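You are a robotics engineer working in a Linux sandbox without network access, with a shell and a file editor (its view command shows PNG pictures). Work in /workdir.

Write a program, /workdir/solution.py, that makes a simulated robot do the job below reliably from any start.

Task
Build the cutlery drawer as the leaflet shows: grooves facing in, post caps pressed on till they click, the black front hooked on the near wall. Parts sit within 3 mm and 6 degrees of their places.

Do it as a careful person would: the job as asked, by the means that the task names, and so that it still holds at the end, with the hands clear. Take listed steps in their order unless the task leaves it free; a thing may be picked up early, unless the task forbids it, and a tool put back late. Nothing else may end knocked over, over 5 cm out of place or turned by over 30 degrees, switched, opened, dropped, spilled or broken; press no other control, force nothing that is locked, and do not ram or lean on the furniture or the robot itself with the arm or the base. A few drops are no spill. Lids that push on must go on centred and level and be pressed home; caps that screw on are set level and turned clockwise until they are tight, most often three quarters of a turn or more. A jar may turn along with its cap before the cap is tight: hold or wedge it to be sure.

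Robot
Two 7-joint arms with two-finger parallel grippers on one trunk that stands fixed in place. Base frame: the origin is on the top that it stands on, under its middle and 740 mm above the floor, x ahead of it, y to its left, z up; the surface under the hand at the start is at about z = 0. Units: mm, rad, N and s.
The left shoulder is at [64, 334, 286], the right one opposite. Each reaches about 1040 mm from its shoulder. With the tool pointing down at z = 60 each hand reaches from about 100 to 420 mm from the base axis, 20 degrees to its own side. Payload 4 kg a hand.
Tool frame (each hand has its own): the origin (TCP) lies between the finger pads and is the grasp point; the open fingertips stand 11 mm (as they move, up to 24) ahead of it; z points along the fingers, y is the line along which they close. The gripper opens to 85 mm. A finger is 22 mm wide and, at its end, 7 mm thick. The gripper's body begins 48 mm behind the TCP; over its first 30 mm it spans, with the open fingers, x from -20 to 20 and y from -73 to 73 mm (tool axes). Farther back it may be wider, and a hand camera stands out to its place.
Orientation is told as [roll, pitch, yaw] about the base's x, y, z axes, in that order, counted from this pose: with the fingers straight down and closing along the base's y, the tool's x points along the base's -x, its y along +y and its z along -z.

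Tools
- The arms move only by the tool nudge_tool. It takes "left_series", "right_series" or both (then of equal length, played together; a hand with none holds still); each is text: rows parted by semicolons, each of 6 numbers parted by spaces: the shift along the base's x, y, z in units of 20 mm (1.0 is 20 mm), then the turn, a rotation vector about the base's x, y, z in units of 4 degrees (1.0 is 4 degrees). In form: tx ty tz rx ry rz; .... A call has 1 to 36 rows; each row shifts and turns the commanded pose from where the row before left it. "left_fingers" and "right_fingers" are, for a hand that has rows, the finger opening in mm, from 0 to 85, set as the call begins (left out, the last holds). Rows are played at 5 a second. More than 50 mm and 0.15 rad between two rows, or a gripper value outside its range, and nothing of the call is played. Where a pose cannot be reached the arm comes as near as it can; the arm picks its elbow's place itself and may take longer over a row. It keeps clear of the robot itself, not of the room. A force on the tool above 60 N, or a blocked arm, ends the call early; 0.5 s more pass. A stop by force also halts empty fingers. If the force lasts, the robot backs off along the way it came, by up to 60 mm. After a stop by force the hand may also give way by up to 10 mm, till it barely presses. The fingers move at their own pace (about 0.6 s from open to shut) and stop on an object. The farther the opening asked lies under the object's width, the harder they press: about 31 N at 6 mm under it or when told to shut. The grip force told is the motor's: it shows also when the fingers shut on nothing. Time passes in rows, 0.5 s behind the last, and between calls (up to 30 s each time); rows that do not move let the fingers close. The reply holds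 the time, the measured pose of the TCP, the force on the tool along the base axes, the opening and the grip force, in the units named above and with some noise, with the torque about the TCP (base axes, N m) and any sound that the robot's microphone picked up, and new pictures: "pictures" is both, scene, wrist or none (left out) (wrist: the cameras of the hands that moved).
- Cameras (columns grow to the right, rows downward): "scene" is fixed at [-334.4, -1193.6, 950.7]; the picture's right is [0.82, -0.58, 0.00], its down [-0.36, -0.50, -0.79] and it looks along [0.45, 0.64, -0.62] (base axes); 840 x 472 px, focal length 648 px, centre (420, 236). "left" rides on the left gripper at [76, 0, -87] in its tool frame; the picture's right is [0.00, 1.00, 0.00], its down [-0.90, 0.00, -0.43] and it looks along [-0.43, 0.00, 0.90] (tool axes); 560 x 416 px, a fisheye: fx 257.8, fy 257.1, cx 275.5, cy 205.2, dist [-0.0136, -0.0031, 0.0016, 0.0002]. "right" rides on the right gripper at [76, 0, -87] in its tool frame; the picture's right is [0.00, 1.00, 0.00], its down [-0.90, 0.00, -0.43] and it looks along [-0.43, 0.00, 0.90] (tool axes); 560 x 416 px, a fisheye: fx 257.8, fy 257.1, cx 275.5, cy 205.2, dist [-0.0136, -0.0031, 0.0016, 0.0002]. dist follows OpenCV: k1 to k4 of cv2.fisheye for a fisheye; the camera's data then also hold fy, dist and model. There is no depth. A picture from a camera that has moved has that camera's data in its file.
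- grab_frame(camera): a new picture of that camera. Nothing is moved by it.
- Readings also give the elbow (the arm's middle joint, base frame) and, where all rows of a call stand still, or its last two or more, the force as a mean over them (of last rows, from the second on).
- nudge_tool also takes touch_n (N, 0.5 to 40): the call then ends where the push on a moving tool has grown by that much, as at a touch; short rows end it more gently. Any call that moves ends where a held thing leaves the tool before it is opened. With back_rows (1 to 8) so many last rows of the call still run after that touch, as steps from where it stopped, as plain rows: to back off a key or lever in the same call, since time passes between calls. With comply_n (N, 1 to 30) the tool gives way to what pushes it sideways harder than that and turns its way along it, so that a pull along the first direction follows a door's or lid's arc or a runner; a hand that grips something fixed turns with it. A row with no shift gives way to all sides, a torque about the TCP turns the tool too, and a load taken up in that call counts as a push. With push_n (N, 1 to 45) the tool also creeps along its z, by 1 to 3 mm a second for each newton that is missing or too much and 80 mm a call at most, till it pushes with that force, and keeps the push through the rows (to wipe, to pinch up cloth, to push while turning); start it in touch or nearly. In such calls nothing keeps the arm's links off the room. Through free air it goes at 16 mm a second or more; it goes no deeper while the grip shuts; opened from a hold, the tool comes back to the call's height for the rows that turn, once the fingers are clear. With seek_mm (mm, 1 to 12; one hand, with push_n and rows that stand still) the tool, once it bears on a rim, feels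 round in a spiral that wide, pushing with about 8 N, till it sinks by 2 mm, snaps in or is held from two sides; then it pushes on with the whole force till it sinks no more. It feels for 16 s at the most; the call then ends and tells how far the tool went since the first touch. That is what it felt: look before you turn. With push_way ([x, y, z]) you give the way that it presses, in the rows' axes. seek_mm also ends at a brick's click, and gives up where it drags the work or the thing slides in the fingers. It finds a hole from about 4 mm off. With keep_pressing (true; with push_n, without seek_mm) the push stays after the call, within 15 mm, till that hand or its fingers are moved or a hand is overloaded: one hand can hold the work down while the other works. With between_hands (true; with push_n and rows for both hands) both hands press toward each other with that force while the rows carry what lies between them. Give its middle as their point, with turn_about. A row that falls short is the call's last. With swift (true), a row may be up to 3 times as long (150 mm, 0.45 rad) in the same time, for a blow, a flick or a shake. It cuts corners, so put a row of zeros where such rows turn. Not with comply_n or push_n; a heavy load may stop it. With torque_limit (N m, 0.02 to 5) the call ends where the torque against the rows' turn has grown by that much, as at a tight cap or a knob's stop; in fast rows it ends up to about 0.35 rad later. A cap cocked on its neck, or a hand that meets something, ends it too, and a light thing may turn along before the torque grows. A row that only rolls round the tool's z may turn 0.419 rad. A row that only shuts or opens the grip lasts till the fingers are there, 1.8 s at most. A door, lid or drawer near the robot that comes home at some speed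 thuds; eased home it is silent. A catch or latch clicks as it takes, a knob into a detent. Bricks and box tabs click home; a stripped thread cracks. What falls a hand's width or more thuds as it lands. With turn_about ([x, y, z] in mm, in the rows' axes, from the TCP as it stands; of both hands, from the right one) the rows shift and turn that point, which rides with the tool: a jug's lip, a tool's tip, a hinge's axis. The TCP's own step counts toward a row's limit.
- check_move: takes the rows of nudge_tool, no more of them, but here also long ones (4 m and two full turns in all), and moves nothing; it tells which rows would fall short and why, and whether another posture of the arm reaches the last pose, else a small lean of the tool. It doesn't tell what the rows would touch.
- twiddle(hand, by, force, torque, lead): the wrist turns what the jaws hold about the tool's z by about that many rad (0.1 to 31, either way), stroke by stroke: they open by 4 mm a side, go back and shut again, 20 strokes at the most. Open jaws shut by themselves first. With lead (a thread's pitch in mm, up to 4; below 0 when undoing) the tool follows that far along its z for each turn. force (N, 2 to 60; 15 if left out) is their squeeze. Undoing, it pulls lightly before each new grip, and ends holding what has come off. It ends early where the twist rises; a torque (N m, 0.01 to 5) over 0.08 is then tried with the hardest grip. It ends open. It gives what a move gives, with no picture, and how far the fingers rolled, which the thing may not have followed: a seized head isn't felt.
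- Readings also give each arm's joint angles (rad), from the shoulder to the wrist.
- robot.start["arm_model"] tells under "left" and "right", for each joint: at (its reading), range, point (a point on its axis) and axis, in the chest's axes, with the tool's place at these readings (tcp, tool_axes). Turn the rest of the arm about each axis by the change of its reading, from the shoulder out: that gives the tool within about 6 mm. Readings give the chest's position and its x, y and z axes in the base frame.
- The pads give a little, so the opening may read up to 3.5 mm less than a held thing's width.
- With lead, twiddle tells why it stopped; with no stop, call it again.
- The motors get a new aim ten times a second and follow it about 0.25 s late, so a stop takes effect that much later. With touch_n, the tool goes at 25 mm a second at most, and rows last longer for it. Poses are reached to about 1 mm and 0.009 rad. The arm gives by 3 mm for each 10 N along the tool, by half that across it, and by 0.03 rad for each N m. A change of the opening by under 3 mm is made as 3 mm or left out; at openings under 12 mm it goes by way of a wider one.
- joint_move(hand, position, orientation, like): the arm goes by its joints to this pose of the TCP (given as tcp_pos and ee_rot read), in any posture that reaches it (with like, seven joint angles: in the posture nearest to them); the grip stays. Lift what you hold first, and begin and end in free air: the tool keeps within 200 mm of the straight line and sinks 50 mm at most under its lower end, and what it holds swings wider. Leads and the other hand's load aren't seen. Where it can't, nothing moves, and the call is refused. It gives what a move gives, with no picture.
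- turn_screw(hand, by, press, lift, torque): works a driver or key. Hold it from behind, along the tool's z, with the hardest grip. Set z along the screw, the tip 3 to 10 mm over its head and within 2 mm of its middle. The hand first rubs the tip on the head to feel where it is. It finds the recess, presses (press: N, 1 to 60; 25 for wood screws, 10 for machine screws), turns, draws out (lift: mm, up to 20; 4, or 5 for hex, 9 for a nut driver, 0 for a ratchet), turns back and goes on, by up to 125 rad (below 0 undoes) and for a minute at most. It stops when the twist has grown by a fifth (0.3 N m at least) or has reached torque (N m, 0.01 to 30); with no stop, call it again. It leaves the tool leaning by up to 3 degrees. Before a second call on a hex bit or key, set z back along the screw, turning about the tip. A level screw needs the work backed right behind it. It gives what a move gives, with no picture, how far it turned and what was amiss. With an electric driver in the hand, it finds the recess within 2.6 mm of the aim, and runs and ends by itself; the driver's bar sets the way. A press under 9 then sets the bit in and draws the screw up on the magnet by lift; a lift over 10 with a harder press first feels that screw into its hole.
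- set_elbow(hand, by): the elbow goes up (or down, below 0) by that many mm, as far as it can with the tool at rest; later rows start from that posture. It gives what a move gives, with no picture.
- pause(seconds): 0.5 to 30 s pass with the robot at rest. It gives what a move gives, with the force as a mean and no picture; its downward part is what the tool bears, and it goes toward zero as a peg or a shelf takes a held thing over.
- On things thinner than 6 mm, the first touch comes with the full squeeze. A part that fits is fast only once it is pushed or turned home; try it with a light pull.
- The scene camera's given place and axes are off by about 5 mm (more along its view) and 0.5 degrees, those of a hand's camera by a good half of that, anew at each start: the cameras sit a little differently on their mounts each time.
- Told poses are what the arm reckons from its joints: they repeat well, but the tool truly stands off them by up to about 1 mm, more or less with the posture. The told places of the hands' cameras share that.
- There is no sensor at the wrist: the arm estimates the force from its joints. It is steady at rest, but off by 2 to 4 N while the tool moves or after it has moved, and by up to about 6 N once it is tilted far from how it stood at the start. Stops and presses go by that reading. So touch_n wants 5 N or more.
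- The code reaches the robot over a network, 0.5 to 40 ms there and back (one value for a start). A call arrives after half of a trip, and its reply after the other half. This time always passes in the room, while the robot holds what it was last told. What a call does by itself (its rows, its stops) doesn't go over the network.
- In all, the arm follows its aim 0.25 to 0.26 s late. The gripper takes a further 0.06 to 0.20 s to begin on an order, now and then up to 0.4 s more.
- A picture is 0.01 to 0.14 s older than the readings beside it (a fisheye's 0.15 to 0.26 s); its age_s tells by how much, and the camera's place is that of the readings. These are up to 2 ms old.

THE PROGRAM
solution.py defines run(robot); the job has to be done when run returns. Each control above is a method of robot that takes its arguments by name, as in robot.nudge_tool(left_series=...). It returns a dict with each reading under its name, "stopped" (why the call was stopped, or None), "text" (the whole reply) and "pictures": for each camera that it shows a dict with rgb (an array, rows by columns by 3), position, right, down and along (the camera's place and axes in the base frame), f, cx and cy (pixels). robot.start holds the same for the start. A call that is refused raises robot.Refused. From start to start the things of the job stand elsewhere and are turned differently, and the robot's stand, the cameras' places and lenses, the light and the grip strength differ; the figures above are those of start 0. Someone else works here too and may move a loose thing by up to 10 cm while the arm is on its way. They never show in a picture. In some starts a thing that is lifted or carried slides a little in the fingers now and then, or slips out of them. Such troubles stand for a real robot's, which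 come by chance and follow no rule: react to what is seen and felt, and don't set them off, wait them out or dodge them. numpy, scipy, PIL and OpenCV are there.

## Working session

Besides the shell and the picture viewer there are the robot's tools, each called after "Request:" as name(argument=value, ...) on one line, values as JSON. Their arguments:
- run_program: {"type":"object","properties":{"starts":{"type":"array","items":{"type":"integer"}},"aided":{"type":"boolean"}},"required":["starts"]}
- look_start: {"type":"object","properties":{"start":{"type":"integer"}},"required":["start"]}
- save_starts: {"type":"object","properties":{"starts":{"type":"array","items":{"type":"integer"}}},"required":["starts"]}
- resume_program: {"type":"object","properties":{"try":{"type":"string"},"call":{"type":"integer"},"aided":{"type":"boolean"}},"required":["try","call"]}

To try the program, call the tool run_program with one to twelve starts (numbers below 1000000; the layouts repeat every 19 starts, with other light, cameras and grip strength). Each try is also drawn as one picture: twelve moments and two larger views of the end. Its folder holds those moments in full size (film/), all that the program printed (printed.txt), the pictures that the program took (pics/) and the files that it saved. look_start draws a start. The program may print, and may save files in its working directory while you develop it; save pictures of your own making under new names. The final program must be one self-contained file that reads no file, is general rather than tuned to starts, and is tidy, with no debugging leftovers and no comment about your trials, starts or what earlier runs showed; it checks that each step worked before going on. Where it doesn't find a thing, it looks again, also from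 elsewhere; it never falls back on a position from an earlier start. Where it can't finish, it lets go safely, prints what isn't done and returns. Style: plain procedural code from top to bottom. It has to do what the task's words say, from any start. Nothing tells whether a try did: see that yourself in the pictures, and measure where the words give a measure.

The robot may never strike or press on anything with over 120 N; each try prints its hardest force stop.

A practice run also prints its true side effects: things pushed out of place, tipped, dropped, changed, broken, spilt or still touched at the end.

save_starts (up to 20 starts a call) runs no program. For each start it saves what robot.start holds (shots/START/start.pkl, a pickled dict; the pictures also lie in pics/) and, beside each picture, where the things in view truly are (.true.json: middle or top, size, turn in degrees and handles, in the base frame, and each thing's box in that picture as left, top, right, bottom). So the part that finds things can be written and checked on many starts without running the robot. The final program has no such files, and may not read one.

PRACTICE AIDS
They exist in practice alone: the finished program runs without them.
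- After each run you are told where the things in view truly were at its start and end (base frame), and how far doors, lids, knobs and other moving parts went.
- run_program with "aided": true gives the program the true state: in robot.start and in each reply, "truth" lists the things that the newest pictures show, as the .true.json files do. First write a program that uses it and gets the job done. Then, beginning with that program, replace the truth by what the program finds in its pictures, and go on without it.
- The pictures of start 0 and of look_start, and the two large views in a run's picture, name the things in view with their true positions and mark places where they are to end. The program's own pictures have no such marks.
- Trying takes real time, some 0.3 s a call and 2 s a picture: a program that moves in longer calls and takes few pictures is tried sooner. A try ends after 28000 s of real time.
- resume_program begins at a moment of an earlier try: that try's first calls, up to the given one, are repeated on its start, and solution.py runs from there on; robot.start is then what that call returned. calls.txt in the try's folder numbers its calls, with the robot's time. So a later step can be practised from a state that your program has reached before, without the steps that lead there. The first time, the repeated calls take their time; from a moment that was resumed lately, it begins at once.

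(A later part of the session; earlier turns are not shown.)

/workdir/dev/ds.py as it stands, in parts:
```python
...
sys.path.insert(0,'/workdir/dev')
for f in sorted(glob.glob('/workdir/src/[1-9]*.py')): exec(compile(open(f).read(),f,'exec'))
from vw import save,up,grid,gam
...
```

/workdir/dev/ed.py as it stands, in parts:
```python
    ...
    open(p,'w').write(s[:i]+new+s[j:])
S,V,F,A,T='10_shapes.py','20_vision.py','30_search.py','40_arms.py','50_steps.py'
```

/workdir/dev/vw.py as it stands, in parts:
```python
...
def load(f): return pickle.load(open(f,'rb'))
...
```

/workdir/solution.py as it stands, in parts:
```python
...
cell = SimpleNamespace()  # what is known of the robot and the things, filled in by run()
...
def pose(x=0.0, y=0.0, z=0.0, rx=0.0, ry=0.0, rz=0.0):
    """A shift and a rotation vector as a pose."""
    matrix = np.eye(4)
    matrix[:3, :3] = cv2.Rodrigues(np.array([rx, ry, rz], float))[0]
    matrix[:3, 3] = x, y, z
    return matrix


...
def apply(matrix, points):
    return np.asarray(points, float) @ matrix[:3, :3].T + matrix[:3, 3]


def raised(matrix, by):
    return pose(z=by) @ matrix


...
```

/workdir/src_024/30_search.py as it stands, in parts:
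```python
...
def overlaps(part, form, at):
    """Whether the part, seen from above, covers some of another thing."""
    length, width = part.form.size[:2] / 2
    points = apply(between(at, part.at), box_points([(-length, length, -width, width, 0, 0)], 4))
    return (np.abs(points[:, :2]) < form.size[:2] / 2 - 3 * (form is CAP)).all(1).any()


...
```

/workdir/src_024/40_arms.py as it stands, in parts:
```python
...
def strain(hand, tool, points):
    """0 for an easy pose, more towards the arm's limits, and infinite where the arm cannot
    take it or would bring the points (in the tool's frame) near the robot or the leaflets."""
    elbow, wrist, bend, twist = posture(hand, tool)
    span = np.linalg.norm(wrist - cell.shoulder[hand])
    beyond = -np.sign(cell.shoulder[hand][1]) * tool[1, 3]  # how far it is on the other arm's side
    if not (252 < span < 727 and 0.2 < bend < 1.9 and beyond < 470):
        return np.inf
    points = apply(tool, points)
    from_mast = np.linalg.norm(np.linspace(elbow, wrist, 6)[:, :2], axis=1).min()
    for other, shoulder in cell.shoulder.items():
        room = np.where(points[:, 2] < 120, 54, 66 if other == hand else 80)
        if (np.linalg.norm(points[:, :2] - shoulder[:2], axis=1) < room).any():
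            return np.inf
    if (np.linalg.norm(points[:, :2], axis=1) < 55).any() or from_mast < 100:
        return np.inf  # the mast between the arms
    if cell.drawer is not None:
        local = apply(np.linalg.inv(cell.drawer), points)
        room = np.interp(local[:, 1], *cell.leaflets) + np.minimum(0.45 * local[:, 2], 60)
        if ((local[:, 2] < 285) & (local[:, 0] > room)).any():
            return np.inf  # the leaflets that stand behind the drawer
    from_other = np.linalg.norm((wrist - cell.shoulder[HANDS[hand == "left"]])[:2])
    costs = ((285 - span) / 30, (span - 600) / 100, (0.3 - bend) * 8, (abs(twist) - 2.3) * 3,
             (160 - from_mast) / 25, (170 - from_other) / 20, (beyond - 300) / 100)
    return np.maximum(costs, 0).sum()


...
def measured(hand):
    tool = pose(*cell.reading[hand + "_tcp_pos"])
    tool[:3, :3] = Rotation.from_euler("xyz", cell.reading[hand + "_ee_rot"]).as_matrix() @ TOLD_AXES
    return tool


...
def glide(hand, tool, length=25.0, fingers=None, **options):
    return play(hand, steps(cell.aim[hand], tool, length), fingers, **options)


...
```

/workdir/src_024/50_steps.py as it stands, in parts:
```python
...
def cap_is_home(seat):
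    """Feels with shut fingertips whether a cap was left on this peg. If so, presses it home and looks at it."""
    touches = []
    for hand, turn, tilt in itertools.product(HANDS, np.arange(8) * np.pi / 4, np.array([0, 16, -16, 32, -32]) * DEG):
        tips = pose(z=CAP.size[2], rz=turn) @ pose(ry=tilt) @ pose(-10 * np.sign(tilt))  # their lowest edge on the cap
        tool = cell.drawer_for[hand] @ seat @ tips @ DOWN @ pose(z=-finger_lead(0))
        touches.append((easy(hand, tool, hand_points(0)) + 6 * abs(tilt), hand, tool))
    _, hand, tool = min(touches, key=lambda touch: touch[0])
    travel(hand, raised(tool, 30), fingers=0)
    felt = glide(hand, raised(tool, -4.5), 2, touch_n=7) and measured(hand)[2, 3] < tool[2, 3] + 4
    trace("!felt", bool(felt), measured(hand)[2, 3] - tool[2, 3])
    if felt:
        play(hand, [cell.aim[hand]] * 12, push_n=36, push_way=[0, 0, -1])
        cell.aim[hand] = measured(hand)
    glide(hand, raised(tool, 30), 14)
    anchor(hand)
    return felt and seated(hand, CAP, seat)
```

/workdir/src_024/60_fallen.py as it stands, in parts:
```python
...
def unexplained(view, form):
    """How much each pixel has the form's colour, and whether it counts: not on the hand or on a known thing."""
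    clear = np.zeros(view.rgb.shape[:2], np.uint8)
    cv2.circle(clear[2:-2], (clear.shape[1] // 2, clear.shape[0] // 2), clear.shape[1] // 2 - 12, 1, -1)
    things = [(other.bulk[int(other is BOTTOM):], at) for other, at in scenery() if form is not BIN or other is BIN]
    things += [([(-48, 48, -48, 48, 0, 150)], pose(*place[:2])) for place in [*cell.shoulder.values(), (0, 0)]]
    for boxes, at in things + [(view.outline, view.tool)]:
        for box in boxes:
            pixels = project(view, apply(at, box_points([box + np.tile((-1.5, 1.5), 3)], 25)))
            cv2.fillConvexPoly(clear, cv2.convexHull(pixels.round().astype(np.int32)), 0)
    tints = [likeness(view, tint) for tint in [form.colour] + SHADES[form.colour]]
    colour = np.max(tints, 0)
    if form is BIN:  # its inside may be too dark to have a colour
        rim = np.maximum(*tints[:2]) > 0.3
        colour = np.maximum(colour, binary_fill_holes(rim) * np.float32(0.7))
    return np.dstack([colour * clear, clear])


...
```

```bash
cd /workdir && sed -n 560,612p runs/024_start119/log.txt | cut -c1-250; grep -h -B1 "!felt" runs/024_start*/log.txt | grep touch_n | cut -c1-300
```

```text
# !felt True 0.3
  816.0 l 12 to [248.7  88.1 111.7] err [ 0.2 -0.6 -1.1] [-0.1 -0.2 -0. ] F [-3.0, 6.0, 36.9] M [0.21, 0.23, -0.02] w 0.0 E 21 J 0.8 0.3 -0.1 2.2 0.1 0.6 -1.0 {'push_n': 36, 'push_way': [0, 0, -1]} 
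  817.1 l 3 to [248.9  89.2 141.4] err [ -0.7   1.1 -14.3] [-0.1  0.2 -0.3] F [1.3, 1.6, 0.2] M [-0.18, 0.29, -0.2] w 0.0 E 21 J 0.8 0.3 -0.2 2.2 0.1 0.6 -1.0  
  818.2 l 3 to [224.1 159.3 200. ] err [-0.8  0.6 -0.6] [-0.3 -0.1 -0.2] F [3.4, 1.1, 0.4] M [-0.08, 0.45, -0.03] w 85.2 E 3 J 0.6 -0.0 -0.1 2.3 -0.0 0.9 -0.8  
  view 73 look_over 
# drawer [-0.1 -1.9  0. ] [ 0.   0.  -0.1] 985 0.84 [ 0.   0.   0.7 -0.4  0.3 -0.4  0.2  0.3]
# built [-0.3  0.3 -0.2] [-0.01  0.   -0.  ] 34 0.76
===== 14 front 818.9 cpu 52
  821.4 l 7 to [296.  356.6 204.8] err [ 0.5  0.1 -0.3] [-0.2  0.1 -0.1] F [2.5, 0.2, 0.5] M [0.06, 0.32, -0.13] w 45.3 E 5 J 0.2 -0.0 0.3 2.2 0.0 0.9 0.9  
  823.2 l 6 to [214.1 526.6 209. ] err [-1.3 -0.7 -0.7] [-0.2  0.  -0.4] F [1.4, 0.1, -1.5] M [0.06, 0.06, -0.03] w 45.3 E 98 J 0.5 -0.2 1.2 2.3 0.4 0.9 2.0  
  view 74 approach 
# near 0.67 0.64
# pre front left [214.73 543.97   3.96  -0.    -0.    -1.57] [ 17.11   0.   -93.09  -0.    -0.09  -0.  ] 16.0
  825.9 l 3 to [214.7 540.2 157.6] err [0.8 0.1 0.2] [ 0.1 -0.  -0.1] F [1.4, 0.8, 0.3] M [-0.15, 0.23, 0.1] w 36.3 E 37 J 1.1 -0.1 1.8 2.4 0.4 0.6 2.0  
  826.9 l 2 to [214.7 540.2 113.6] err [ 0.8  0.4 -0.2] [ 0.1 -0.  -0. ] F [1.5, 1.4, 0.3] M [-0.3, 0.24, -0.01] w 36.3 E 75 J 1.5 -0.3 2.2 2.5 0.8 0.5 1.6  
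  828.4 l 5 to [214.7 540.2  97.6] err [-0.  -0.4  0.1] [ 0.1 -0.  -0.1] F [2.5, 0.3, -2.3] M [0.01, 0.29, 0.1] w 36.3 E 78 J 1.6 -0.3 2.3 2.5 0.9 0.4 1.5 {'touch_n': 7} 
  829.9 l 3 to [214.7 540.2  97.6] err [-0.1 -0.4  0.2] [ 0.1 -0.  -0. ] F [2.6, 0.1, -1.9] M [0.03, 0.3, 0.12] w 15.9 E 78 J 1.6 -0.3 2.3 2.5 0.9 0.4 1.5  
  832.6 l 6 to [214.7 540.2 197.6] err [ 0.5 -0.1 -0. ] [ 0.1 -0.1 -0.1] F [2.2, -0.3, -3.7] M [0.01, 0.25, -0.11] w 15.9 E 84 J 1.0 0.2 2.1 2.3 -0.1 0.8 2.7  
# elbow [-65.  53.   8.]
  836.1 l 8 to [233.9 583.1 257.6] err [-0.3 -0.   0.1] [ 0.   0.2 -0.1] F [1.2, -0.1, -3.3] M [0.01, 0.07, -0.12] w 15.9 E 15 J 1.2 -0.1 2.1 2.0 0.2 1.1 1.5  
  838.3 l 8 to [255.8 632.2 296.2] err [-0.6  0.2 -0.7] [-0.4  0.4 -0.1] F [2.6, 2.0, -5.4] M [-0.25, 0.32, -0.03] w 15.9 E 48 J 1.4 -0.2 2.3 1.7 0.2 1.3 0.5  
  840.2 l 7 to [274.9 675.1 330. ] err [-1.  -0.2 -0.4] [-0.4 -0.1 -0.4] F [1.1, 2.4, -4.3] M [-0.37, 0.16, -0.18] w 15.9 E 45 J 1.5 -0.3 2.4 1.5 0.2 1.4 -0.3  
  841.3 l 3 to [274.4 675.1 380. ] err [-0.4 -0.5  0.6] [-0.1 -0.1 -0.2] F [1.5, 1.2, -4.1] M [-0.15, 0.14, -0.2] w 15.9 E 40 J 1.6 -0.3 2.4 1.4 0.2 1.6 -0.3  
# unwind [1.553, -0.253, 2.45, 1.389, 0.155, 1.557, -0.283] [274. 675. 381.] True
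  843.5 l 8 to [256.3 507.8 323.1] err [-0.2 -0.5 -0.1] [-0.2  0.1 -0. ] F [2.7, 2.6, -1.6] M [-0.32, 0.52, -0.1] w 15.9 E 53 J 1.5 0.1 2.4 1.9 -0.0 1.4 0.7  
  845.6 l 8 to [238.2 340.6 266.2] err [-1.4 -1.   0.1] [ 0.2 -0.  -0.1] F [1.9, 1.5, -4.4] M [-0.16, 0.36, 0.02] w 15.9 E 190 J 2.0 0.4 2.4 2.2 -0.2 1.3 1.4  
# elbow [-32. 184.  34.]
  849.3 l 7 to [224.7 215.1 195.8] err [-0.6 -0.6 -0.1] [-0.   0.1  0.3] F [1.1, 1.6, -5.0] M [-0.22, 0.19, 0.1] w 15.9 E 68 J 2.6 0.1 2.0 2.3 0.0 1.0 1.0  
  850.0 l 1 to [224.7 215.1 195.8] err [-0.4 -0.3  0.1] [0.1 0.1 0.3] F [1.3, 1.9, -5.6] M [-0.21, 0.21, 0.11] w 15.9 E 68 J 2.6 0.1 2.0 2.3 0.0 1.0 1.0  
  view 75 take_aim true-est [-0.9 -3.2 -0.1] tilt 0 foot [102.0, 182.0]
# held False [-0.65  0.83  0.  ]
# drawer [-0.1 -1.9 -0.1] [0.   0.   0.01] 1108 0.84 [-0.5  0.2  0.4 -0.1 -0.1 -0.1 -0.   0.4]
  854.6 l 16 to [228.9 212.5 117.5] err [ 0.1 -0.6  0.1] [ 0.1  0.2 -0. ] F [0.7, -0.4, -3.5] M [0.04, 0.03, 0.02] w 15.9 E 113 J 3.0 -0.4 2.0 2.5 0.6 0.8 0.1 {'touch_n': 12} 
  865.3 l 48 to [228.9 212.5 105.5] err [0.4 0.9 0. ] [0.1 0.2 0.2] F [-1.4, 2.8, -3.9] M [-0.04, 0.0, -0.13] w 15.9 E 134 J 3.0 -0.4 2.0 2.5 0.7 0.8 0.0  
# pushed [-2.1  3.2] -9.46
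  866.0 l 1 to [228.2 213.5 103.5] err [ 1.1 -0.5  0.4] [0.4 0.  0.3] F [0.7, 0.6, -2.3] M [0.06, 0.09, 0.1] w 15.9 E 134 J 3.0 -0.4 2.0 2.5 0.8 0.8 -0.0 {'touch_n': 12} 
  867.4 l 4 to [228.2 213.5  96. ] err [0.3 0.4 5.6] [0.3 0.  0.3] F [0.9, -0.6, -3.0] M [0.17, 0.09, 0.04] w 15.9 E 142 J 3.0 -0.5 2.0 2.5 0.8 0.8 -0.1 {'touch_n': 10} ['stopped in row 4 (left hand): the force on the tool changed by as much as was a
# lowered 0 0.67 False
  869.0 l 3 to [228.5 213.9 101.6] err [0. 0. 0.] [-0.  0.  0.] F [1.2, -1.0, -0.3] M [0.17, 0.12, 0.04] w 35.7 E 142 J 3.0 -0.5 2.0 2.5 0.8 0.8 -0.1  
  870.1 l 3 to [228.5 213.9 141.6] err [-0.1 -0.3 -0.4] [-0.2 -0.1 -0. ] F [1.7, 1.0, -0.9] M [-0.14, 0.17, 0.13] w 35.7 E 129 J 2.8 -0.4 1.8 2.4 0.6 0.9 0.1  
# elbow [-99. -80.  22.]
  873.8 l 8 to [402.2 350.5 201.5] err [ 0.5 -0.1  0.3] [-0.5 -0.4  0.1] F [1.5, 1.0, 1.4] M [-0.15, 0.05, -0.09] w 35.7 E 124 J 2.3 -0.4 2.1 1.9 0.5 1.1 0.2  
# elbow [ -13. -121.   23.]
  877.4 l 8 to [334.3 523.6 270.1] err [-0.8 -0.  -0.3] [-0.1 -0.   0.2] F [1.5, -0.1, -3.0] M [0.0, 0.32, -0.06] w 35.7 E 16 J 2.0 -0.2 2.6 1.8 0.1 1.2 0.2  
  879.3 l 7 to [274.9 675.1 330. ] err [-0.3 -0.5  0.3] [-0.3 -0.1 -0.1] F [3.2, 0.6, -1.2] M [0.0, 0.47, -0.08] w 35.7 E 31 J 1.6 -0.3 2.6 1.5 0.1 1.4 -0.3  
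  880.2 l 2 to [274.8 674.9 380. ] err [-0.2  0.   0.5] [ 0.1 -0.1 -0.3] F [1.2, 0.8, 0.3] M [-0.2, 0.21, -0.1] w 35.7 E 31 J 1.6 -0.2 2.6 1.4 0.1 1.6 -0.3  
# unwind [1.625, -0.241, 2.55, 1.389, 0.131, 1.55, -0.26] [275. 675. 380.] False
# unwound [-0.929, 0.215, 0.117, 1.379, -0.024, 1.545, -0.157] [ 0.13  0.06 -0.2  -0.    0.    0.  ]
  889.6 l 8 to [283.4 518.5 314.7] err [-1.  -0.4 -0.4] [ 0.1  0.3 -0.1] F [2.8, -0.2, 1.1] M [0.01, 0.47, -0.08] w 84.9 E 4 J -0.8 -0.0 -0.1 1.9 0.0 1.3 0.5  
  891.7 l 7 to [290.7 381.3 257.3] err [-1.4  0.  -0.5] [ 0.1 -0.  -0.1] F [2.3, 0.8, 0.5] M [-0.11, 0.52, -0.15] w 84.9 E 8 J -0.5 -0.1 -0.3 2.1 -0.0 1.1 1.0  
  893.7 l 7 to [298.  244.1 200. ] err [-1.2 -0.6 -0.4] [0.2 0.  0.1] F [2.1, 2.3, -1.7] M [-0.41, 0.38, -0.15] w 84.9 E 12 J -0.2 0.0 -0.6 2.2 0.0 0.9 1.2  
  view 76 look_over 
# drawer [ 0.  -1.7 -0. ] [ 0.    0.   -0.07] 1242 0.82 [-0.4 -0.1  0.5 -0.5 -0.2 -0.1  0.2  0.5]
  757.0 l 18 to [480.2  39.8 107. ] err [0.2 0.9 5.1] [-0.1  0.2  0. ] F [-1.6, 2.3, 4.9] M [-0.33, -0.03, 0.08] w 0.0 E 58 J 0.4 0.7 -0.3 1.5 0.3 0.9 -0.8 {'touch_n': 7} 
  802.5 l 17 to [299.1 300.2 106.5] err [ 0.2 -0.7  5.5] [0.  0.2 0.1] F [0.2, -0.1, 1.4] M [0.11, 0.05, 0.09] w 0.0 E 11 J 0.1 0.2 -0.1 2.4 0.0 0.5 1.4 {'touch_n': 7} ['stopped in row 16 (left hand): the force on the tool changed by as much as was asked']
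  816.9 l 18 to [ 249.9 -150.4  107.3] err [-0.6 -0.3  5. ] [-0.3  0.2  0. ] F [0.0, 0.0, 1.0] M [0.03, 0.17, -0.06] w 0.0 E 50 J 1.0 0.7 -0.3 1.5 0.2 0.9 -1.4 {'touch_n': 7} ['stopped in row 18 (left hand): the force on the tool changed by as much as was asked']
  777.8 l 18 to [299.3  39.7 106.7] err [ 0.5 -0.3  5.7] [0.  0.3 0.2] F [-1.2, 1.3, 2.2] M [-0.13, -0.15, 0.1] w 0.0 E 50 J 0.6 0.5 -0.3 2.0 0.2 0.7 -1.1 {'touch_n': 7} ['stopped in row 17 (left hand): the force on the tool changed by as much as was asked']
  937.4 l 18 to [ 251.2 -150.3  106.6] err [-0.9 -0.2  5.6] [ 0.2  0.1 -0.1] F [-0.7, 1.8, 2.9] M [-0.15, 0.09, 0.26] w 0.0 E 19 J 1.1 0.7 -0.1 1.5 0.1 0.9 -1.2 {'touch_n': 7} ['stopped in row 18 (left hand): the force on the tool changed by as much as was asked']
  766.9 l 18 to [479.2  39.7 106.7] err [0.3 0.2 5.3] [ 0.  -0.   0.2] F [-1.8, 1.4, 0.9] M [-0.14, -0.15, -0.12] w 0.0 E 4 J 0.6 0.7 0.1 1.6 -0.1 0.9 -0.6 {'touch_n': 7} ['stopped in row 18 (left hand): the force on the tool changed by as much as was asked']
  894.0 l 18 to [ 250.5 -150.6  106.1] err [-1.  -1.1  6. ] [ 0.1  0.1 -0.1] F [-0.6, 0.7, 0.3] M [0.04, 0.02, 0.12] w 0.0 E 11 J 1.2 0.7 -0.0 1.5 0.0 0.9 -1.2 {'touch_n': 7} ['stopped in row 18 (left hand): the force on the tool changed by as much as was asked']
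  741.7 r 18 to [ 430.  -150.1  106.7] err [-0.   0.2  5.4] [0.2 0.2 0.1] F [0.6, -2.4, 1.6] M [0.48, -0.03, 0.08] w 0.0 E 19 J 0.6 0.5 0.2 1.9 -0.1 0.7 0.5 {'touch_n': 7} ['stopped in row 18 (right hand): the force on the tool changed by as much as was asked']
  805.9 l 17 to [300.8 300.7 106.9] err [-0.   0.4  4.9] [-0.1  0.1 -0.2] F [0.6, 0.1, 1.3] M [0.15, 0.08, -0.26] w 0.0 E 26 J -0.1 0.2 -0.3 2.4 0.1 0.5 1.3 {'touch_n': 7} ['heard: snap', 'stopped in row 17 (left hand): the force on the tool changed by as much as was asked']
  813.0 l 18 to [248.9  89.2 106.9] err [-0.2 -1.1  4.8] [ 0.3 -0.1  0.2] F [0.2, 1.3, -1.5] M [-0.13, -0.03, -0.06] w 0.0 E 21 J 0.8 0.3 -0.1 2.2 0.1 0.6 -1.0 {'touch_n': 7} ['heard: snap', 'stopped in row 18 (left hand): the force on the tool changed by as much as was asked']
  748.2 l 18 to [479.8  39.1 106.3] err [0.4 1.  5.7] [-0.  -0.1 -0.3] F [0.3, -0.4, 0.3] M [-0.12, 0.21, -0.01] w 0.0 E 49 J 0.4 0.7 -0.3 1.6 0.2 0.9 -0.8 {'touch_n': 7} ['stopped in row 18 (left hand): the force on the tool changed by as much as was asked']
  776.0 r 18 to [ 429.9 -409.4  106.8] err [0.3 0.3 5.6] [-0.2  0.1 -0.1] F [1.1, -2.1, 2.7] M [0.31, -0.08, -0.09] w 0.0 E 25 J -0.0 0.4 0.2 2.0 -0.2 0.7 0.4 {'touch_n': 7} ['stopped in row 18 (right hand): the force on the tool changed by as much as was asked']
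```

```bash
cd /workdir && cat src/30_search.py; sed -n 150,229p src/10_shapes.py
```

```text
# ---------------------------------------------------------------- finding things in pictures

def level_grid(origin, counts, step):
    """Points on the level plane around the origin; rows run along its x."""
    x, y = np.meshgrid(*[(np.arange(n) - (n - 1) / 2) * step for n in counts], indexing="ij")
    return apply(origin, np.stack([x, y, 0 * x], -1))


def spot_drawer(view):
    """The score and pose of the best white plate of the drawer's size with darker bench all round."""
    white = view.rgb.min(2) / np.percentile(view.rgb.min(2), 97)
    best = (-1.0, None)
    for yaw in np.arange(-42, 43, 3) * DEG:
        points = level_grid(pose(*view.tool[:2, 3], FLOOR, rz=yaw), (150, 220), 4.0)
        shown = visible(view, points.reshape(-1, 3)).reshape(150, 220)
        plan = np.where(shown, np.minimum(sample(white, project(view, points)), 0.8), 0.4)
        sides = [np.roll(strip, side * (half - 1), axis) - np.roll(strip, side * (half + 2), axis)
                 for axis, half, strip in ((0, 25, cv2.blur(plan, (51, 3))), (1, 35, cv2.blur(plan, (3, 31))))
                 for side in (-1, 1)]
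        score = np.min(sides, 0) + np.mean(sides, 0)
        peak = np.unravel_index(score.argmax(), score.shape)
        if score[peak] > best[0]:
            best = score[peak], pose(*points[peak][:2], rz=yaw)
    return best


def plan_of(colour, views, points):
    """How much the points have this colour, judged most by the views from straight above."""
    total, weights = 0.4e-6, 1e-6  # what no view shows stays undecided
    for view in views:
        ray = view.camera[:3, 3] - points
        distance = np.linalg.norm(ray, axis=-1)
        weight = (ray[..., 2] / distance) ** 4 * (200 / distance) ** 2
        weight[weight < 0.004] = 0
        weight[weight > 0] *= visible(view, points[weight > 0])
        total, weights = total + weight * sample(likeness(view, colour), project(view, points)), weights + weight
    return (total / weights).astype(np.float32)


def top_pattern(form, yaw, step):
    """Weights that sum a plan over the form's top face, less its border and what is beyond a board's ends."""
    length, width = form.size[:2] / 2
    count = int((length + 26) / step) * 2 + 1
    x, y, _ = np.abs(level_grid(pose(rz=-yaw), (count, count), step)).transpose(2, 0, 1)
    outside = np.hypot(x, y) - length if form is CAP else np.maximum(x - length, y - width)
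    if form is BIN:
        outside = np.abs(outside + 1.5) - 1.5
    areas = [(1, np.clip(0.5 - outside / step, 0, 1)), (-1, (outside > 2) & (outside < 7))]
    if length > 5 * width:
        areas.append((-0.8, (np.abs(x - length - 14) < 10) & (y < width)))
    return sum(weight * area / area.sum() for weight, area in areas)


def spot(form, views, origin, extent, step=2.0):
    """What looks like the form in an area around the origin, each with its score."""
    points = level_grid(at_height(origin, form.size[2] + 2), [int(e / step) for e in extent], step)
    plan = plan_of(form.colour, views, points)
    yaws = [0.0] if form is CAP else np.linspace(0, np.pi, 2 * int(form.size[0] / 4), endpoint=False)
    best, best_yaw = np.full(plan.shape, -1.0), np.zeros(plan.shape)
    for yaw in yaws:
        score = cv2.filter2D(plan, -1, top_pattern(form, yaw, step), borderType=cv2.BORDER_CONSTANT)
        best_yaw[score > best] = yaw
        best = np.maximum(best, score)
    peaks = (best >= cv2.dilate(best, np.ones((9, 9)))) & (best > 0.22)
    return [Part(form, pose(*point[:2], 2, rz=heading(origin) + yaw), score)
            for score, point, yaw in zip(best[peaks], points[peaks], best_yaw[peaks])]


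def leaflet_edge(views):
    """For places along the drawer's y, how far behind its middle the white of the leaflets begins."""
    points = level_grid(at_height(cell.drawer @ pose(165), 0), (20, 330), 4.0)
    white = cv2.blur(plan_of("white", views, points), (9, 1)) > 0.35
    first = np.where(white.any(0), white.argmax(0), len(white))
    return apply(np.linalg.inv(cell.drawer), points[0])[:, 1], minimum_filter1d(125 + 4 * first, 41)


def assembly(drawer):
    """The bottom and all that is built on it, as shapes and poses."""
    return [(BOTTOM, drawer)] + [(form, drawer @ local) for form, local in cell.built]


def scenery(but=None):
    return (assembly(cell.drawer) + [(RAILS[slot.form], slot.at) for slot in cell.slots]
            + [(part.form, part.at) for part in cell.loose + cell.astray if part is not but])


def footing(part):
    """The height at which a part stands: in a rack's slot or on the bench."""
    in_slot = any((np.abs(between(slot.at, part.at)[:2, 3]) < (90, 8)).all() for slot in cell.slots)
    return RACK if part.form in RAILS and (in_slot or not cell.slots) else 0.0


def overlaps(part, form, at):
    """Whether the part, seen from above, covers some of another thing."""
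    length, width = part.form.size[:2] / 2
    points = apply(between(at, part.at), box_points([(-length, length, -width, width, 0, 0)], 4))
    return (np.abs(points[:, :2]) < form.size[:2] / 2 - 3 * (form is CAP)).all(1).any()


def free_seats(form):
    taken = [seat[:3, 3] for other, seat in cell.built if other is form]
    return [seat for seat in SEATS[form] if not any(np.allclose(seat[:3, 3], place) for place in taken)]


def in_stock(form):
    return [part for part in cell.loose if part.form is form]


def take_stock(views, origin, extent):
    """Adds the likeliest loose parts in an area to the stock, as many of each form as are missing."""
    wanted = [form for form in FORMS for _ in free_seats(form)[len(in_stock(form)):]]
    finds = [part for form in FORMS if form in wanted for part in spot(form, views, origin, extent)]
    for part in sorted(finds, key=lambda part: -part.score):
        taken = [(BOTTOM, cell.drawer)] + [(other.form, other.at) for other in cell.loose]
        ours = inside(WORKPLACE, between(cell.drawer, part.at)[None, :3, 3], 70)[0]
        if ours and part.form in wanted and not any(overlaps(part, *other) for other in taken):
            wanted.remove(part.form)
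            cell.loose.append(part)
            measure(part, sorted(views, key=lambda view: np.linalg.norm(view.camera[:3, 3] - part.at[:3, 3]))[:2])


def outline_found(form, edges, found):
    """How well the outline of the form's top was found, 0 to 1."""
    top = edges[:, 0, 2] > form.size[2] - 0.1
    ends = top & (np.abs(edges[:, 0, 0]) > form.size[0] / 2 - 0.6)
    shares = [found[part].sum() / (part.sum() + 1) for part in (top, top if form is CAP else ends)]
    return np.sqrt(shares[0] * shares[1])


def faces_right(form, at, views):
    """Whether a wall's dark grooves or the front's grey hooks show on its +y side rather than on the other."""
    marks = [(x + dx, 3.2, 60) for x in form.cuts for dx in (-1.5, 0, 1.5)]
    if form is FRONT:
        marks = box_points([(x - 7, x + 7, 15, 25, 68, 68) for x in (-105, 105)], 4)
    evidence = 0.0
    for view in views:
        points = np.array([apply(at, marks), apply(at @ HALF_TURN, marks)])
        shown = visible(view, points[0]) & visible(view, points[1])
        image = likeness(view, "grey") if form is FRONT else -np.log(view.rgb[..., 1] + 5)
        this, other = sample(image, project(view, points))
        evidence += ((this - other) * shown).mean()
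    return evidence > 0


def measure(part, views):
    """Fits a standing part to the views and finds which way it faces. Returns how well it fits."""
    form, others, fits = part.form, scenery(part), []
    sided = form is FRONT or bool(form.cuts)
    for turn in (0, np.pi) if sided else (0,):
        start = at_height(part.at, footing(part)) @ pose(rz=turn)
        values, edges, found = settle(
            lambda v: [(view, form, start @ pose(*v[:3], rz=v[3]), others) for view in views],
            np.zeros(4), (5, 5, 0.2, 0 if form is CAP else 0.06), (8, 5, 3, 3) if form is BIN else (8, 5, 3, 2, 2))
        at, quality = start @ pose(*values[:3], rz=values[3]), outline_found(form, edges, found)
        fits.append(((sided and faces_right(form, at, views)) + quality + found.sum() / (len(found) + 1), quality, at))
    _, quality, part.at = max(fits, key=lambda fit: fit[0])
    return quality


def find_near(part, view):
    """Finds a part again in a close view. Returns whether it is there."""
    others = [(other.form, other.at) for other in cell.loose if other is not part] + [(BOTTOM, cell.drawer)]
    finds = [find for find in spot(part.form, [view], part.at, part.form.size[:2] + 200)
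             if not any(overlaps(find, *other) for other in others)]
    before = part.at
    for find in sorted(finds, key=lambda find: np.linalg.norm(find.at[:2, 3] - before[:2, 3]) / 300 - find.score)[:3]:
        part.at = find.at
        quality = measure(part, [view])
        trace("near", find.score, quality)
        if quality > 0.5:
            return True
    part.at = before
    return False


def divider_shape(name, length, notches, whole, notched):
    boxes = [(-length / 2, length / 2, -3, 3, *whole)]
    boxes += [(a, b, -3, 3, *notched) for a, b in spans(length, notches)]
    return shape(name, "brown", (length, 6, 42), boxes)


def rails_shape(form):
    """The stretch of a rack's two rails in which a part of this form stands."""
    gauge, reach = (50, 25) if form.size[0] < 200 else (40, 25 if form.size[1] < 10 else 38)
    return shape("rails", "pale", (2 * gauge + 20, 2 * reach, RAIL - RACK),
                 [(x - 10, x + 10, -reach, reach, -RACK, RAIL - RACK) for x in (-gauge, gauge)], 20.0)


def bin_shape():
    boxes = [(-39.5, 39.5, y, y + 3, 0, 56) for y in (-27.5, 24.5)]
    boxes += [(x, x + 3, -24.5, 24.5, 0, 56) for x in (-39.5, 36.5)]
    tub = shape("bin", "teal", (79, 55, 56), boxes + [(-36.5, 36.5, -24.5, 24.5, 0, 2)], 2.0)
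    points = tub.edges[:, 0]
    tub.edges = tub.edges[(np.abs(points[:, :2]) < (33, 21)).any(1) & (points[:, 2] > 50)]  # all but its rim is rounded
    return tub


def ring(centre, radius, up):
    """Edge points round the top (up = 1) or the foot (up = -1) of a cylinder."""
    angles = np.linspace(0, 2 * np.pi, int(3.3 * radius), endpoint=False)
    out = np.c_[np.cos(angles), np.sin(angles), 0 * angles]
    return np.array([[centre + radius * o, (-o[1], o[0], 0), o, (0, 0, up)] for o in out])


def cap_shape():
    cap = shape("post cap", "grey", (24, 24, 15), [(-8.4, 8.4, -8.4, 8.4, 0, 15)],
                extras=[(-12, 12, -6, 6, 0, 15), (-6, 6, -12, 12, 0, 15)])
    cap.edges = np.vstack([ring((0, 0, 15), 10.6, 1), ring((0, 0, 0), 11.8, -1)])
    return cap


def at_corners(boxes):
    """Boxes given about a post, outward, at all four posts."""
    return [(*sorted(x + np.sign(x) * np.array(box[:2])), *sorted(y + np.sign(y) * np.array(box[2:4])), *box[4:])
            for (x, y), box in itertools.product(POSTS, boxes)]


def bottom_shape():
    post = [(-6, 12, -6, 12), (-12, -5.8, -12, -5.8), (5.8, 12, -12, -6), (-12, -6, 5.8, 12)]
    boxes = [(-102, 102, -142, 142, 4, FLOOR)] + at_corners([(*piece, FLOOR, RIM) for piece in post])
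    pegs_and_jig = at_corners([(-6, 6, -6, 6, RIM, RIM + 8), (-13, 28, -28, 28, 0, 10)])
    bottom = shape("drawer bottom", "white", (204, 284, FLOOR), boxes, 4.0, pegs_and_jig)
    pegs = [ring((x, y, RIM + 8), 4, 1) for x, y in POSTS]
    bottom.edges = np.vstack([bottom.edges[bottom.edges[:, 0, 2] >= FLOOR], *pegs])
    return bottom


RACK, RAIL, FLOOR, RIM = 4.0, 14.0, 12.0, 72.0  # heights of the racks' slots and rails, the drawer's floor and posts
WORKPLACE = np.array([(-320, 100, -560, 480, -10, 300)])  # this job's part of the bench, in the drawer's frame
GROOVES = (-64, 0, 64)
POSTS = [(90, 130), (90, -130), (-90, 130), (-90, -130)]
BOTTOM = bottom_shape()
LONG_WALL = wall_shape("long wall", 245, GROOVES)
SHORT_WALL = wall_shape("short wall", 165, (0,))
LONG_DIVIDER = divider_shape("long divider", 257, GROOVES, (0, 21), (21, 42))
CROSS_DIVIDER = divider_shape("cross divider", 177, (0,), (21, 42), (0, 21))
BIN = bin_shape()
CAP = cap_shape()
FRONT = shape("front", "black", (284, 16, 80), [
    (-142, 142, -8, 8, 0, 80),
    (-117, -93, 8, 30, 65, 68), (-117, -93, 27, 30, 51, 65),
    (93, 117, 8, 30, 65, 68), (93, 117, 27, 30, 51, 65)], extras=[(-65, 65, -35, -8, 35, 45)])
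BOARDS = [LONG_WALL, SHORT_WALL, LONG_DIVIDER, CROSS_DIVIDER]
FORMS = BOARDS + [BIN, CAP, FRONT]
RAILS = {form: rails_shape(form) for form in BOARDS + [FRONT]}
SEATS = {  # the leaflet's steps in order, in the drawer's frame
    LONG_WALL: [pose(90, 0, FLOOR, rz=np.pi / 2), pose(-90, 0, FLOOR, rz=-np.pi / 2)],
    SHORT_WALL: [pose(0, 130, FLOOR, rz=np.pi), pose(0, -130, FLOOR)],
    LONG_DIVIDER: [pose(0, 0, FLOOR, rz=np.pi / 2)],
    CROSS_DIVIDER: [pose(0, y, FLOOR) for y in GROOVES],
    BIN: [pose(-44, 32, FLOOR), pose(44, -32, FLOOR)],
    CAP: [pose(x, y, RIM) for x, y in POSTS],
    FRONT: [pose(-111, 0, 7, rz=-np.pi / 2)]}
```

```bash
cd /workdir && cat > /tmp/st.py <<'EOF'
import pickle,sys,numpy as np,glob
for f in sys.argv[1:]:
    s=pickle.load(open(f,'rb'))
    print(f,[(k,np.round(a[:3,3]).tolist()) for k,a in s['loose'] if k>=5], len(s['built']))
EOF
python /tmp/st.py runs/024_start111/s00.pkl runs/024_start111/s1[0-3].pkl runs/024_start107/s00.pkl runs/024_start107/s1[0-3].pkl; grep -n -m12 -E "^# (stock|found|take)" runs/024_start111/log.txt | cut -c1-200; grep -n "^#" runs/024_start111/log.txt | head -40 | cut -c1-160
```

```text
runs/024_start111/s00.pkl [(5, [167.0, 182.0, 0.0]), (5, [198.0, 129.0, 0.0]), (5, [173.0, 245.0, 0.0]), (6, [266.0, 494.0, 4.0]), (5, [26.0, -27.0, 0.0])] 0
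runs/024_start111/s10.pkl [(5, [167.0, 182.0, 0.0]), (5, [198.0, 129.0, 0.0]), (5, [173.0, 245.0, 0.0]), (6, [266.0, 494.0, 4.0]), (5, [26.0, -27.0, 0.0])] 10
runs/024_start111/s11.pkl [(5, [167.0, 182.0, 0.0]), (5, [173.0, 245.0, 0.0]), (6, [266.0, 494.0, 4.0]), (5, [26.0, -27.0, 0.0])] 11
runs/024_start111/s12.pkl [(5, [173.0, 245.0, 0.0]), (6, [266.0, 494.0, 4.0]), (5, [26.0, -27.0, 0.0])] 12
runs/024_start111/s13.pkl [(6, [266.0, 494.0, 4.0]), (5, [26.0, -27.0, 0.0])] 13
runs/024_start107/s00.pkl [(5, [189.0, 178.0, -0.0]), (5, [214.0, 37.0, -0.0]), (5, [162.0, 237.0, 0.0]), (5, [238.0, 242.0, 0.0]), (6, [266.0, 495.0, 4.0])] 0
runs/024_start107/s10.pkl [(5, [189.0, 178.0, -0.0]), (5, [214.0, 37.0, -0.0]), (5, [162.0, 237.0, 0.0]), (5, [238.0, 242.0, 0.0]), (6, [266.0, 495.0, 4.0])] 10
runs/024_start107/s11.pkl [(5, [189.0, 178.0, -0.0]), (5, [162.0, 237.0, 0.0]), (5, [238.0, 242.0, 0.0]), (6, [266.0, 495.0, 4.0])] 11
runs/024_start107/s12.pkl [(5, [161.0, 238.0, -0.0]), (6, [266.0, 495.0, 4.0]), (5, [236.0, 583.0, 0.0])] 12
runs/024_start107/s13.pkl [(6, [266.0, 494.0, 4.0]), (5, [300.0, 340.0, 0.0])] 13
44:# elbow [37. 93.  9.]
53:# near 0.86 0.53
54:# pre long wall left [505.39 514.31   4.01   0.     0.     1.59] [ -0.     0.   -58.3   -0.     0.    -3.14] 10.0
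68:# held False [ 0.   -0.07  0.  ]
69:# shift [-0.8 -1.3 -1.1]
70:# drawer [ 0.2 -0.3  0. ] [ 0.    0.   -0.11] 428 0.85 []
73:# sag 3.91
75:# held False [ 0.   -0.19  0.  ]
76:# shift [-0.4 -0.1  0.1]
79:# pushed [ 2.2 -1.3] -9.88
82:# lowered 0 -0.29 False
87:# drawer [0.4 0.2 0.1] [-0.    0.   -0.01] 622 0.81 []
88:# built [ 0.7 -0.4 -0.5] [ 0.03 -0.   -0.08] 312 0.96
92:# near 0.82 0.96
93:# pre long wall left [340.14 493.85   4.07   0.     0.     1.57] [ -0.     0.   -58.3   -0.     0.    -3.14] 10.0
108:# held False [0.   0.78 0.  ]
109:# shift [0.4 0.4 0.4]
110:# drawer [ 0.3  0.3 -0.1] [-0.    0.   -0.04] 638 0.81 [ 1.3 -0.1]
113:# sag -0.13
115:# held False [0.   0.01 0.  ]
116:# shift [-0.  0. -0.]
119:# pushed [-1.1  1.3] -9.61
122:# lowered 0 0.09 False
127:# drawer [ 0.   0.3 -0. ] [ 0.   -0.    0.08] 794 0.8 [ 1.  -0.4]
128:# built [ 1.3  0.4 -0.8] [ 0.02  0.32 -0.22] 306 0.97
135:# near 0.83 0.96
136:# pre short wall left [309.37 -74.32   4.06   0.     0.    -0.  ] [  6.     0.   -60.3   -0.     0.    -3.14] 10.0
142:# elbow [-95. -51.  22.]
152:# held False [0.   0.06 0.  ]
153:# shift [ 0.4 -3.4  0.3]
154:# drawer [ 0.2 -0.1  0. ] [-0. -0. -0.] 838 0.88 [ 0.8 -0.5  1.3  0.6]
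157:# sag -0.57
159:# held False [0.   0.04 0.  ]
160:# shift [ 0.1 -3.5 -0.1]
163:# pushed [-1.3  1.4] -9.13
166:# lowered 0 -0.43 False
171:# drawer [ 0.5 -0.3 -0.1] [ 0.   -0.   -0.08] 995 0.87 [ 1.  -0.5  1.1  0.6]
172:# built [-0.3 -0.5 -1.6] [ 0.01 -0.28  0.01] 168 0.92
176:# near 0.87 0.96
177:# pre short wall left [309.74 -30.78   3.96   0.     0.    -0.  ] [ -6.    0.  -60.3   0.    0.    0. ] 10.0
```

```bash
cd /workdir && python - <<'EOF'
def rep(p,a,b):
    p='/workdir/src/'+p; s=open(p).read(); assert s.count(a)==1,(p,a,s.count(a)); open(p,'w').write(s.replace(a,b))
rep('50_steps.py','''    felt = glide(hand, raised(tool, -4.5), 2, touch_n=7) and measured(hand)[2, 3] < tool[2, 3] + 4
''','''    glide(hand, raised(tool, -4.5), 2, touch_n=7)
    felt = -2 < measured(hand)[2, 3] - tool[2, 3] < 4
''')
rep('40_arms.py','''    points = apply(tool, points)
    from_mast =''','''    if wrist[0] < cell.shoulder[hand][0] + 20 and abs(wrist[1] - cell.shoulder[hand][1]) < 150:
        return np.inf  # behind the shoulder, where the arm winds up
    points = apply(tool, points)
    from_mast =''')
rep('30_search.py','''def take_stock(views, origin, extent):''','''def robot_feet():
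    """Where the two arms and the mast between them stand on the bench."""
    return np.array([shoulder[:2] for shoulder in cell.shoulder.values()] + [(0, 0)])


def take_stock(views, origin, extent):''')
rep('30_search.py','''        if ours and part.form in wanted and not any(overlaps(part, *other) for other in taken):
''','''        on_robot = np.linalg.norm(robot_feet() - part.at[:2, 3], axis=1).min() < 55
        if ours and not on_robot and part.form in wanted and not any(overlaps(part, *other) for other in taken):
''')
rep('60_fallen.py','''pose(*place[:2])) for place in [*cell.shoulder.values(), (0, 0)]]''','''pose(*foot)) for foot in robot_feet()]''')
EOF
./mk.sh; python dev/lint.py solution.py
(OMP_NUM_THREADS=1 python dev/fake.py 0 2 3 4 5 6 7 8 9 18 2>&1 | grep -v "is built") > /tmp/f1.txt & (OMP_NUM_THREADS=1 python dev/fake.py 1 10 11 12 13 14 15 16 17 2>&1 | grep -v "is built") > /tmp/f2.txt; wait; cat /tmp/f1.txt /tmp/f2.txt
```

```text
unused globals ['_os', '_re']
undefined top form
undefined top y
undefined top x
unused in make_view {'ok'}
0 r0 l0 r0 r5 r0 r2 r2 r2 r2 r0 l9 r24 l5 r24 l0 | t 687 cpu 21
2 r0 l0 r0 r5 r0 r2 r2 r2 r2 r0 l16 r24 l9 r16 l0 | t 677 cpu 20
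3 r0 l0 r0 r5 r0 r2 r2 r2 r2 r0 l16 r24 l5 r24 l0 | t 676 cpu 17
4 l0 l0 l0 l0 l0 l5 l5 l5 l0 l9 l0 r5 r9 r0 l0 | t 620 cpu 33
5 l0 l5 l0 l0 l0 l5 l2 l2 lp24 l0 l16 r5 r24 r0 l5 | t 627 cpu 23
6 l0 l0 l0 l0 l0 l5 l5 l5 l0 l0 l5 r0 r5 r0 l0 | t 620 cpu 33
7 r0 l0 r0 r5 r0 r2 r2 r2 r2 r0 l24 r24 l9 r16 l0 | t 684 cpu 19
8 r0 l0 r0 r5 r0 r2 r2 r2 r2 r0 l16 r32 l3 r16 l0 | t 676 cpu 26
9 l0 l0 l0 l0 l0 l5 l5 l5 l0 r0 l2 r0 r9 r0 l0 | t 644 cpu 34
18 r0 l0 r0 r5 r0 r2 r2 r2 r2 r0 l9 r9 l16 r16 l0 | t 676 cpu 23
1 l0 l0 l0 l0 l0 l5 l5 l5 l0 r0 l9 r0 r5 r0 l0 | t 644 cpu 30
10 l0 l0 l0 l0 l0 l5 l5 l5 l0 r0 l16 r0 r5 r0 l0 | t 642 cpu 33
11 l0 l0 l0 l0 l0 l5 l5 l5 r0 r0 l0 r0 r5 r0 l0 | t 645 cpu 38
12 l0 l0 l0 l0 l0 l5 l5 l5 l0 r0 l0 r0 r16 r0 l0 | t 633 cpu 31
13 l0 l0 l0 l0 l0 l5 l5 l5 l0 r0 l5 r5 r9 r0 l0 | t 642 cpu 32
14 l0 l0 l0 l0 l0 l5 l5 l5 l0 r0 l2 r0 r9 r0 l0 | t 642 cpu 31
15 r0 l0 r0 r5 r0 r2 r2 r2 r2 r0 l16 r9 l0 r24 l0 | t 678 cpu 23
16 l0 l0 l0 l0 l0 l5 l5 l5 l0 r0 l24 r9 r9 r0 l0 | t 648 cpu 71
17 l0 l0 l0 l0 l0 l5 l5 l5 l2 r0 l2 r0 r0 r0 l0 | t 645 cpu 35
```

```bash
cd /workdir && cat dev/ds.py | head -60; cat src/20_vision.py | sed -n 1,80p
```

```text
# offline dataset access
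import sys,pickle,glob,os,time
sys.path.insert(0,'/workdir/dev')
for f in sorted(glob.glob('/workdir/src/[1-9]*.py')): exec(compile(open(f).read(),f,'exec'))
from vw import save,up,grid,gam
cell.swing_sign={'left':-1,'right':1}; cell.drawer_for={}; cell.mount={h:np.eye(4) for h in HANDS}; cell.drawer=None; cell.shunned=[]; cell.slots=[]; cell.astray=[]
def loadv(f,mount=None):
    d=pickle.load(open(f,'rb')); p=dict(d['picture']); p['rgb']=cv2.imdecode(p['png'],cv2.IMREAD_COLOR)
    if mount=='saved': cell.mount[d['hand']]=d['mount']
    v=make_view(d['hand'],p,d['tool'],d['width']); v.tag=d['tag']; v.u8=p['rgb']; v.file=f; v.d=d; v.n=int(f[-7:-4]); return v
def views(run,mount=None): return [loadv(f,mount) for f in sorted(glob.glob(f'/workdir/runs/{run}/v[0-9]*.pkl'))]
def truth(run): return pickle.load(open(f'/workdir/runs/{run}/truth.pkl','rb'))
RUNS=['007_start0','007_start5']+['009_start%d'%k for k in (1,2,4,7,12,15,16,17)]
FORM={'long drawer wall':LONG_WALL,'short drawer wall':SHORT_WALL,'long divider':LONG_DIVIDER,'cross divider':CROSS_DIVIDER,'drawer bin':BIN,'post cap':CAP,'hook-on drawer front':FRONT}
def true_pose(t):
    f=FORM[t['name']]; c=t['centre']; z=t['foot_top_z'][0]; y=t['yaw']*DEG
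    if f is BIN: return pose(c[0],c[1],z,rz=y+np.pi/2)
    if f is FRONT: return pose(c[0],c[1],z,rz=y)@pose(0,2.5)
    if f in (LONG_WALL,SHORT_WALL): return pose(c[0],c[1],z,rz=y+np.pi)
    return pose(c[0],c[1],z,rz=y)
def true_things(run):
    T=truth(run); out=[]
    for t in T['things']:
        if t['name'] in FORM:
            p=true_pose(t)
            if not any(f is FORM[t['name']] and np.linalg.norm(q[:3,3]-p[:3,3])<5 for f,q in out): out.append((FORM[t['name']],p))
    return T['D'],out
def calviews(run):
    M=pickle.load(open('/workdir/dev/mounts.pkl','rb'))
    for h in HANDS: cell.mount[h]=M[run,h]
    return views(run)
def draw(v,things,s=2,crop=None,g=0.7,others=None):
    im=gam(up(v.u8,s),g).copy()
    for f,at in things:
        e=edges_in_view(v,f,at,[o for o in (things if others is None else others) if o[1] is not at])
        for u in project(v,apply(at,e[:,0])): cv2.circle(im,(int(round((u[0]+.5)*s-.5)),int(round((u[1]+.5)*s-.5))),0 if s<3 else 1,(255,0,255),-1)
    if crop: im=im[crop[1]*s:crop[3]*s,crop[0]*s:crop[2]*s]
    return im
def setwhite(V,D):
    cell.white={}
    for h in HANDS:
        v=[v for v in V if v.hand==h and v.tag=='cal'][0]
        P=apply(D,box_points([(-70,70,-110,110,12.2,12.3)],10)); ok=visible(v,P)
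        cell.white[h]=np.median(sample(v.rgb,project(v,P[ok])),0)
WANT=[LONG_WALL]*2+[SHORT_WALL]*2+[LONG_DIVIDER]+[CROSS_DIVIDER]*3+[BIN]*2+[CAP]*4+[FRONT]
np.set_printoptions(suppress=True, linewidth=200)
def trace(*a): print('#',*[round(float(x), 2) if isinstance(x, (float, np.floating)) else x for x in a])
def restore(s):
    for k,v in s.items(): setattr(cell,k,v)
    cell.built=[(FORMS[i],l) for i,l in s['built']]; cell.loose=[Part(FORMS[i],a) for i,a in s['loose']]
    cell.slots=[Part(FORMS[i],a) for i,a in s.get('slots',[])]; cell.searched=[]; cell.astray=[Part(FORMS[i],a) for i,a in s.get('astray2',[])]
    cell.load=s.get('load') and SimpleNamespace(**{**s['load'],'form':FORMS[s['load']['form']]})
def getv(run,n):
    v=loadv(f'/workdir/runs/{run}/v%03d.pkl'%n,'saved'); restore(v.d['state']); return v
def surveyviews(run):
    restore(pickle.load(open(f'/workdir/runs/{run}/s00.pkl','rb')))
    return [v for v in (loadv(f) for f in sorted(glob.glob(f'/workdir/runs/{run}/v[0-9]*.pkl'))[:19]) if v.tag=='look_over' and not v.d['state']['loose']]
def allviews(runs,pred):
    for run in runs:
        for f in sorted(glob.glob(f'/workdir/runs/{run}/v[0-9]*.pkl')):


# ---------------------------------------------------------------- cameras

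def project(view, points):
    """Columns and rows of points in a hand camera's fisheye picture."""
    local = (points - view.camera[:3, 3]) @ view.camera[:3, :3]
    off_axis = np.hypot(local[..., 0], local[..., 1])
    angle = np.arctan2(off_axis, local[..., 2])
    scale = angle * np.polyval(view.bend, angle ** 2) / np.maximum(off_axis, 1e-9)
    return local[..., :2] * scale[..., None] * view.focal + view.centre


def sample(image, pixels):
    """The picture's values at any array of pixels."""
    flat = pixels.reshape(-1, 2).astype(np.float32)
    padded = np.resize(flat, (len(flat) // 1024 + 1, 1024, 2))
    values = cv2.remap(image, padded, None, cv2.INTER_LINEAR, borderMode=cv2.BORDER_REPLICATE)
    return values.reshape(-1, *image.shape[2:])[:len(flat)].reshape(pixels.shape[:-1] + image.shape[2:])


def finger_lead(width):
    """How far the fingertips stand ahead of the TCP at this opening."""
    return np.sqrt(57.0 ** 2 - (width / 2 - 5) ** 2) - 32.7


def hand_outline(width):
    """Boxes in the tool's frame that hide things from its camera."""
    boxes, lead, half = [(-22, 22, -42, 42, -200, -56)], finger_lead(width), width / 2
    for side in (-1, 1):
        boxes.append((-12.5, 12.5, *sorted(side * (half + np.array([-0.3, 12]))), -30, lead + 2))
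        boxes.append((-21, 21, *sorted(side * (half + np.array([-0.6, 14]))), -45, lead - 41))
        boxes.append((-21, 21, *sorted(side * np.array([min(half, 5 + half / 2) - 0.6, half + 14])), -110, -38))
        boxes.append((-10, 10, *sorted(side * np.array([half + 10, 90])), -110, lead - 47))
    return np.array(boxes, float)


def make_view(hand, picture, tool, width):
    told = np.eye(4)
    told[:3] = np.array([picture[key] for key in ("right", "down", "along", "position")]).T
    rgb = np.asarray(picture["rgb"], np.float32)
    return SimpleNamespace(
        hand=hand, rgb=rgb, maps={}, told=told, camera=told @ cell.mount[hand], tool=tool,
        outline=hand_outline(width), focal=np.array([picture["f"], picture["fy"]]),
        centre=np.array([picture["cx"], picture["cy"]]), bend=np.r_[picture["dist"][::-1], 1.0])


TINTS = {  # warmth, greenness and lightness, as logarithms against the white plate: mean, spread
    "pale": ((0.42, 0.06, 0.0), (0.22, 0.09, 0.35)),
    "brown": ((0.70, -0.045, -0.97), (0.25, 0.10, 0.47)),
    "black": ((-0.06, -0.01, -1.45), (0.26, 0.07, 0.55)),
    "grey": ((-0.04, -0.012, -0.87), (0.14, 0.05, 0.60)),
    "teal": ((-0.59, 0.27, -0.55), (0.27, 0.14, 0.65)),
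    "shaded pale": ((0.68, 0.05, -0.8), (0.25, 0.10, 0.9)),
    "shaded brown": ((1.05, -0.03, -1.6), (0.35, 0.13, 0.6)),
    "deep brown": ((0.62, -0.10, -2.5), (0.30, 0.08, 0.3)),
    "dark": ((0.05, -0.01, -1.8), (0.30, 0.09, 0.75)),
    "shaded teal": ((-0.74, 0.32, -1.2), (0.26, 0.15, 1.2)),
    "deep teal": ((-0.34, 0.15, -2.55), (0.17, 0.10, 0.35)),
    "white": ((0.02, 0.01, -0.07), (0.13, 0.05, 0.40))}


def likeness(view, colour):
    """How much each pixel has this colour, 0 to 1."""
    if colour not in view.maps:
        red, green, blue = cv2.split(np.log(cv2.GaussianBlur(view.rgb, (0, 0), 0.7) / cell.white[view.hand] + 0.05))
        mean, spread = TINTS[colour]
        tints = np.dstack([red - blue, green - (red + blue) / 2, green])
        view.maps[colour] = np.exp(-0.5 * (((tints - mean) / spread) ** 2).sum(2)).astype(np.float32)
    return view.maps[colour]


def crossed(boxes, frame, eye, points):
    """Whether the line from each point to the eye passes through one of the boxes."""
    back = np.linalg.inv(frame)
    start = apply(back, points)[:, None]
    ray = apply(back, eye) - start + 1e-9
    hit = np.ones(len(points), bool)
    for group in (hull_of(boxes), boxes):
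        first, second = ((group[:, k::2] - start[hit]) / ray[hit] for k in (0, 1))
```

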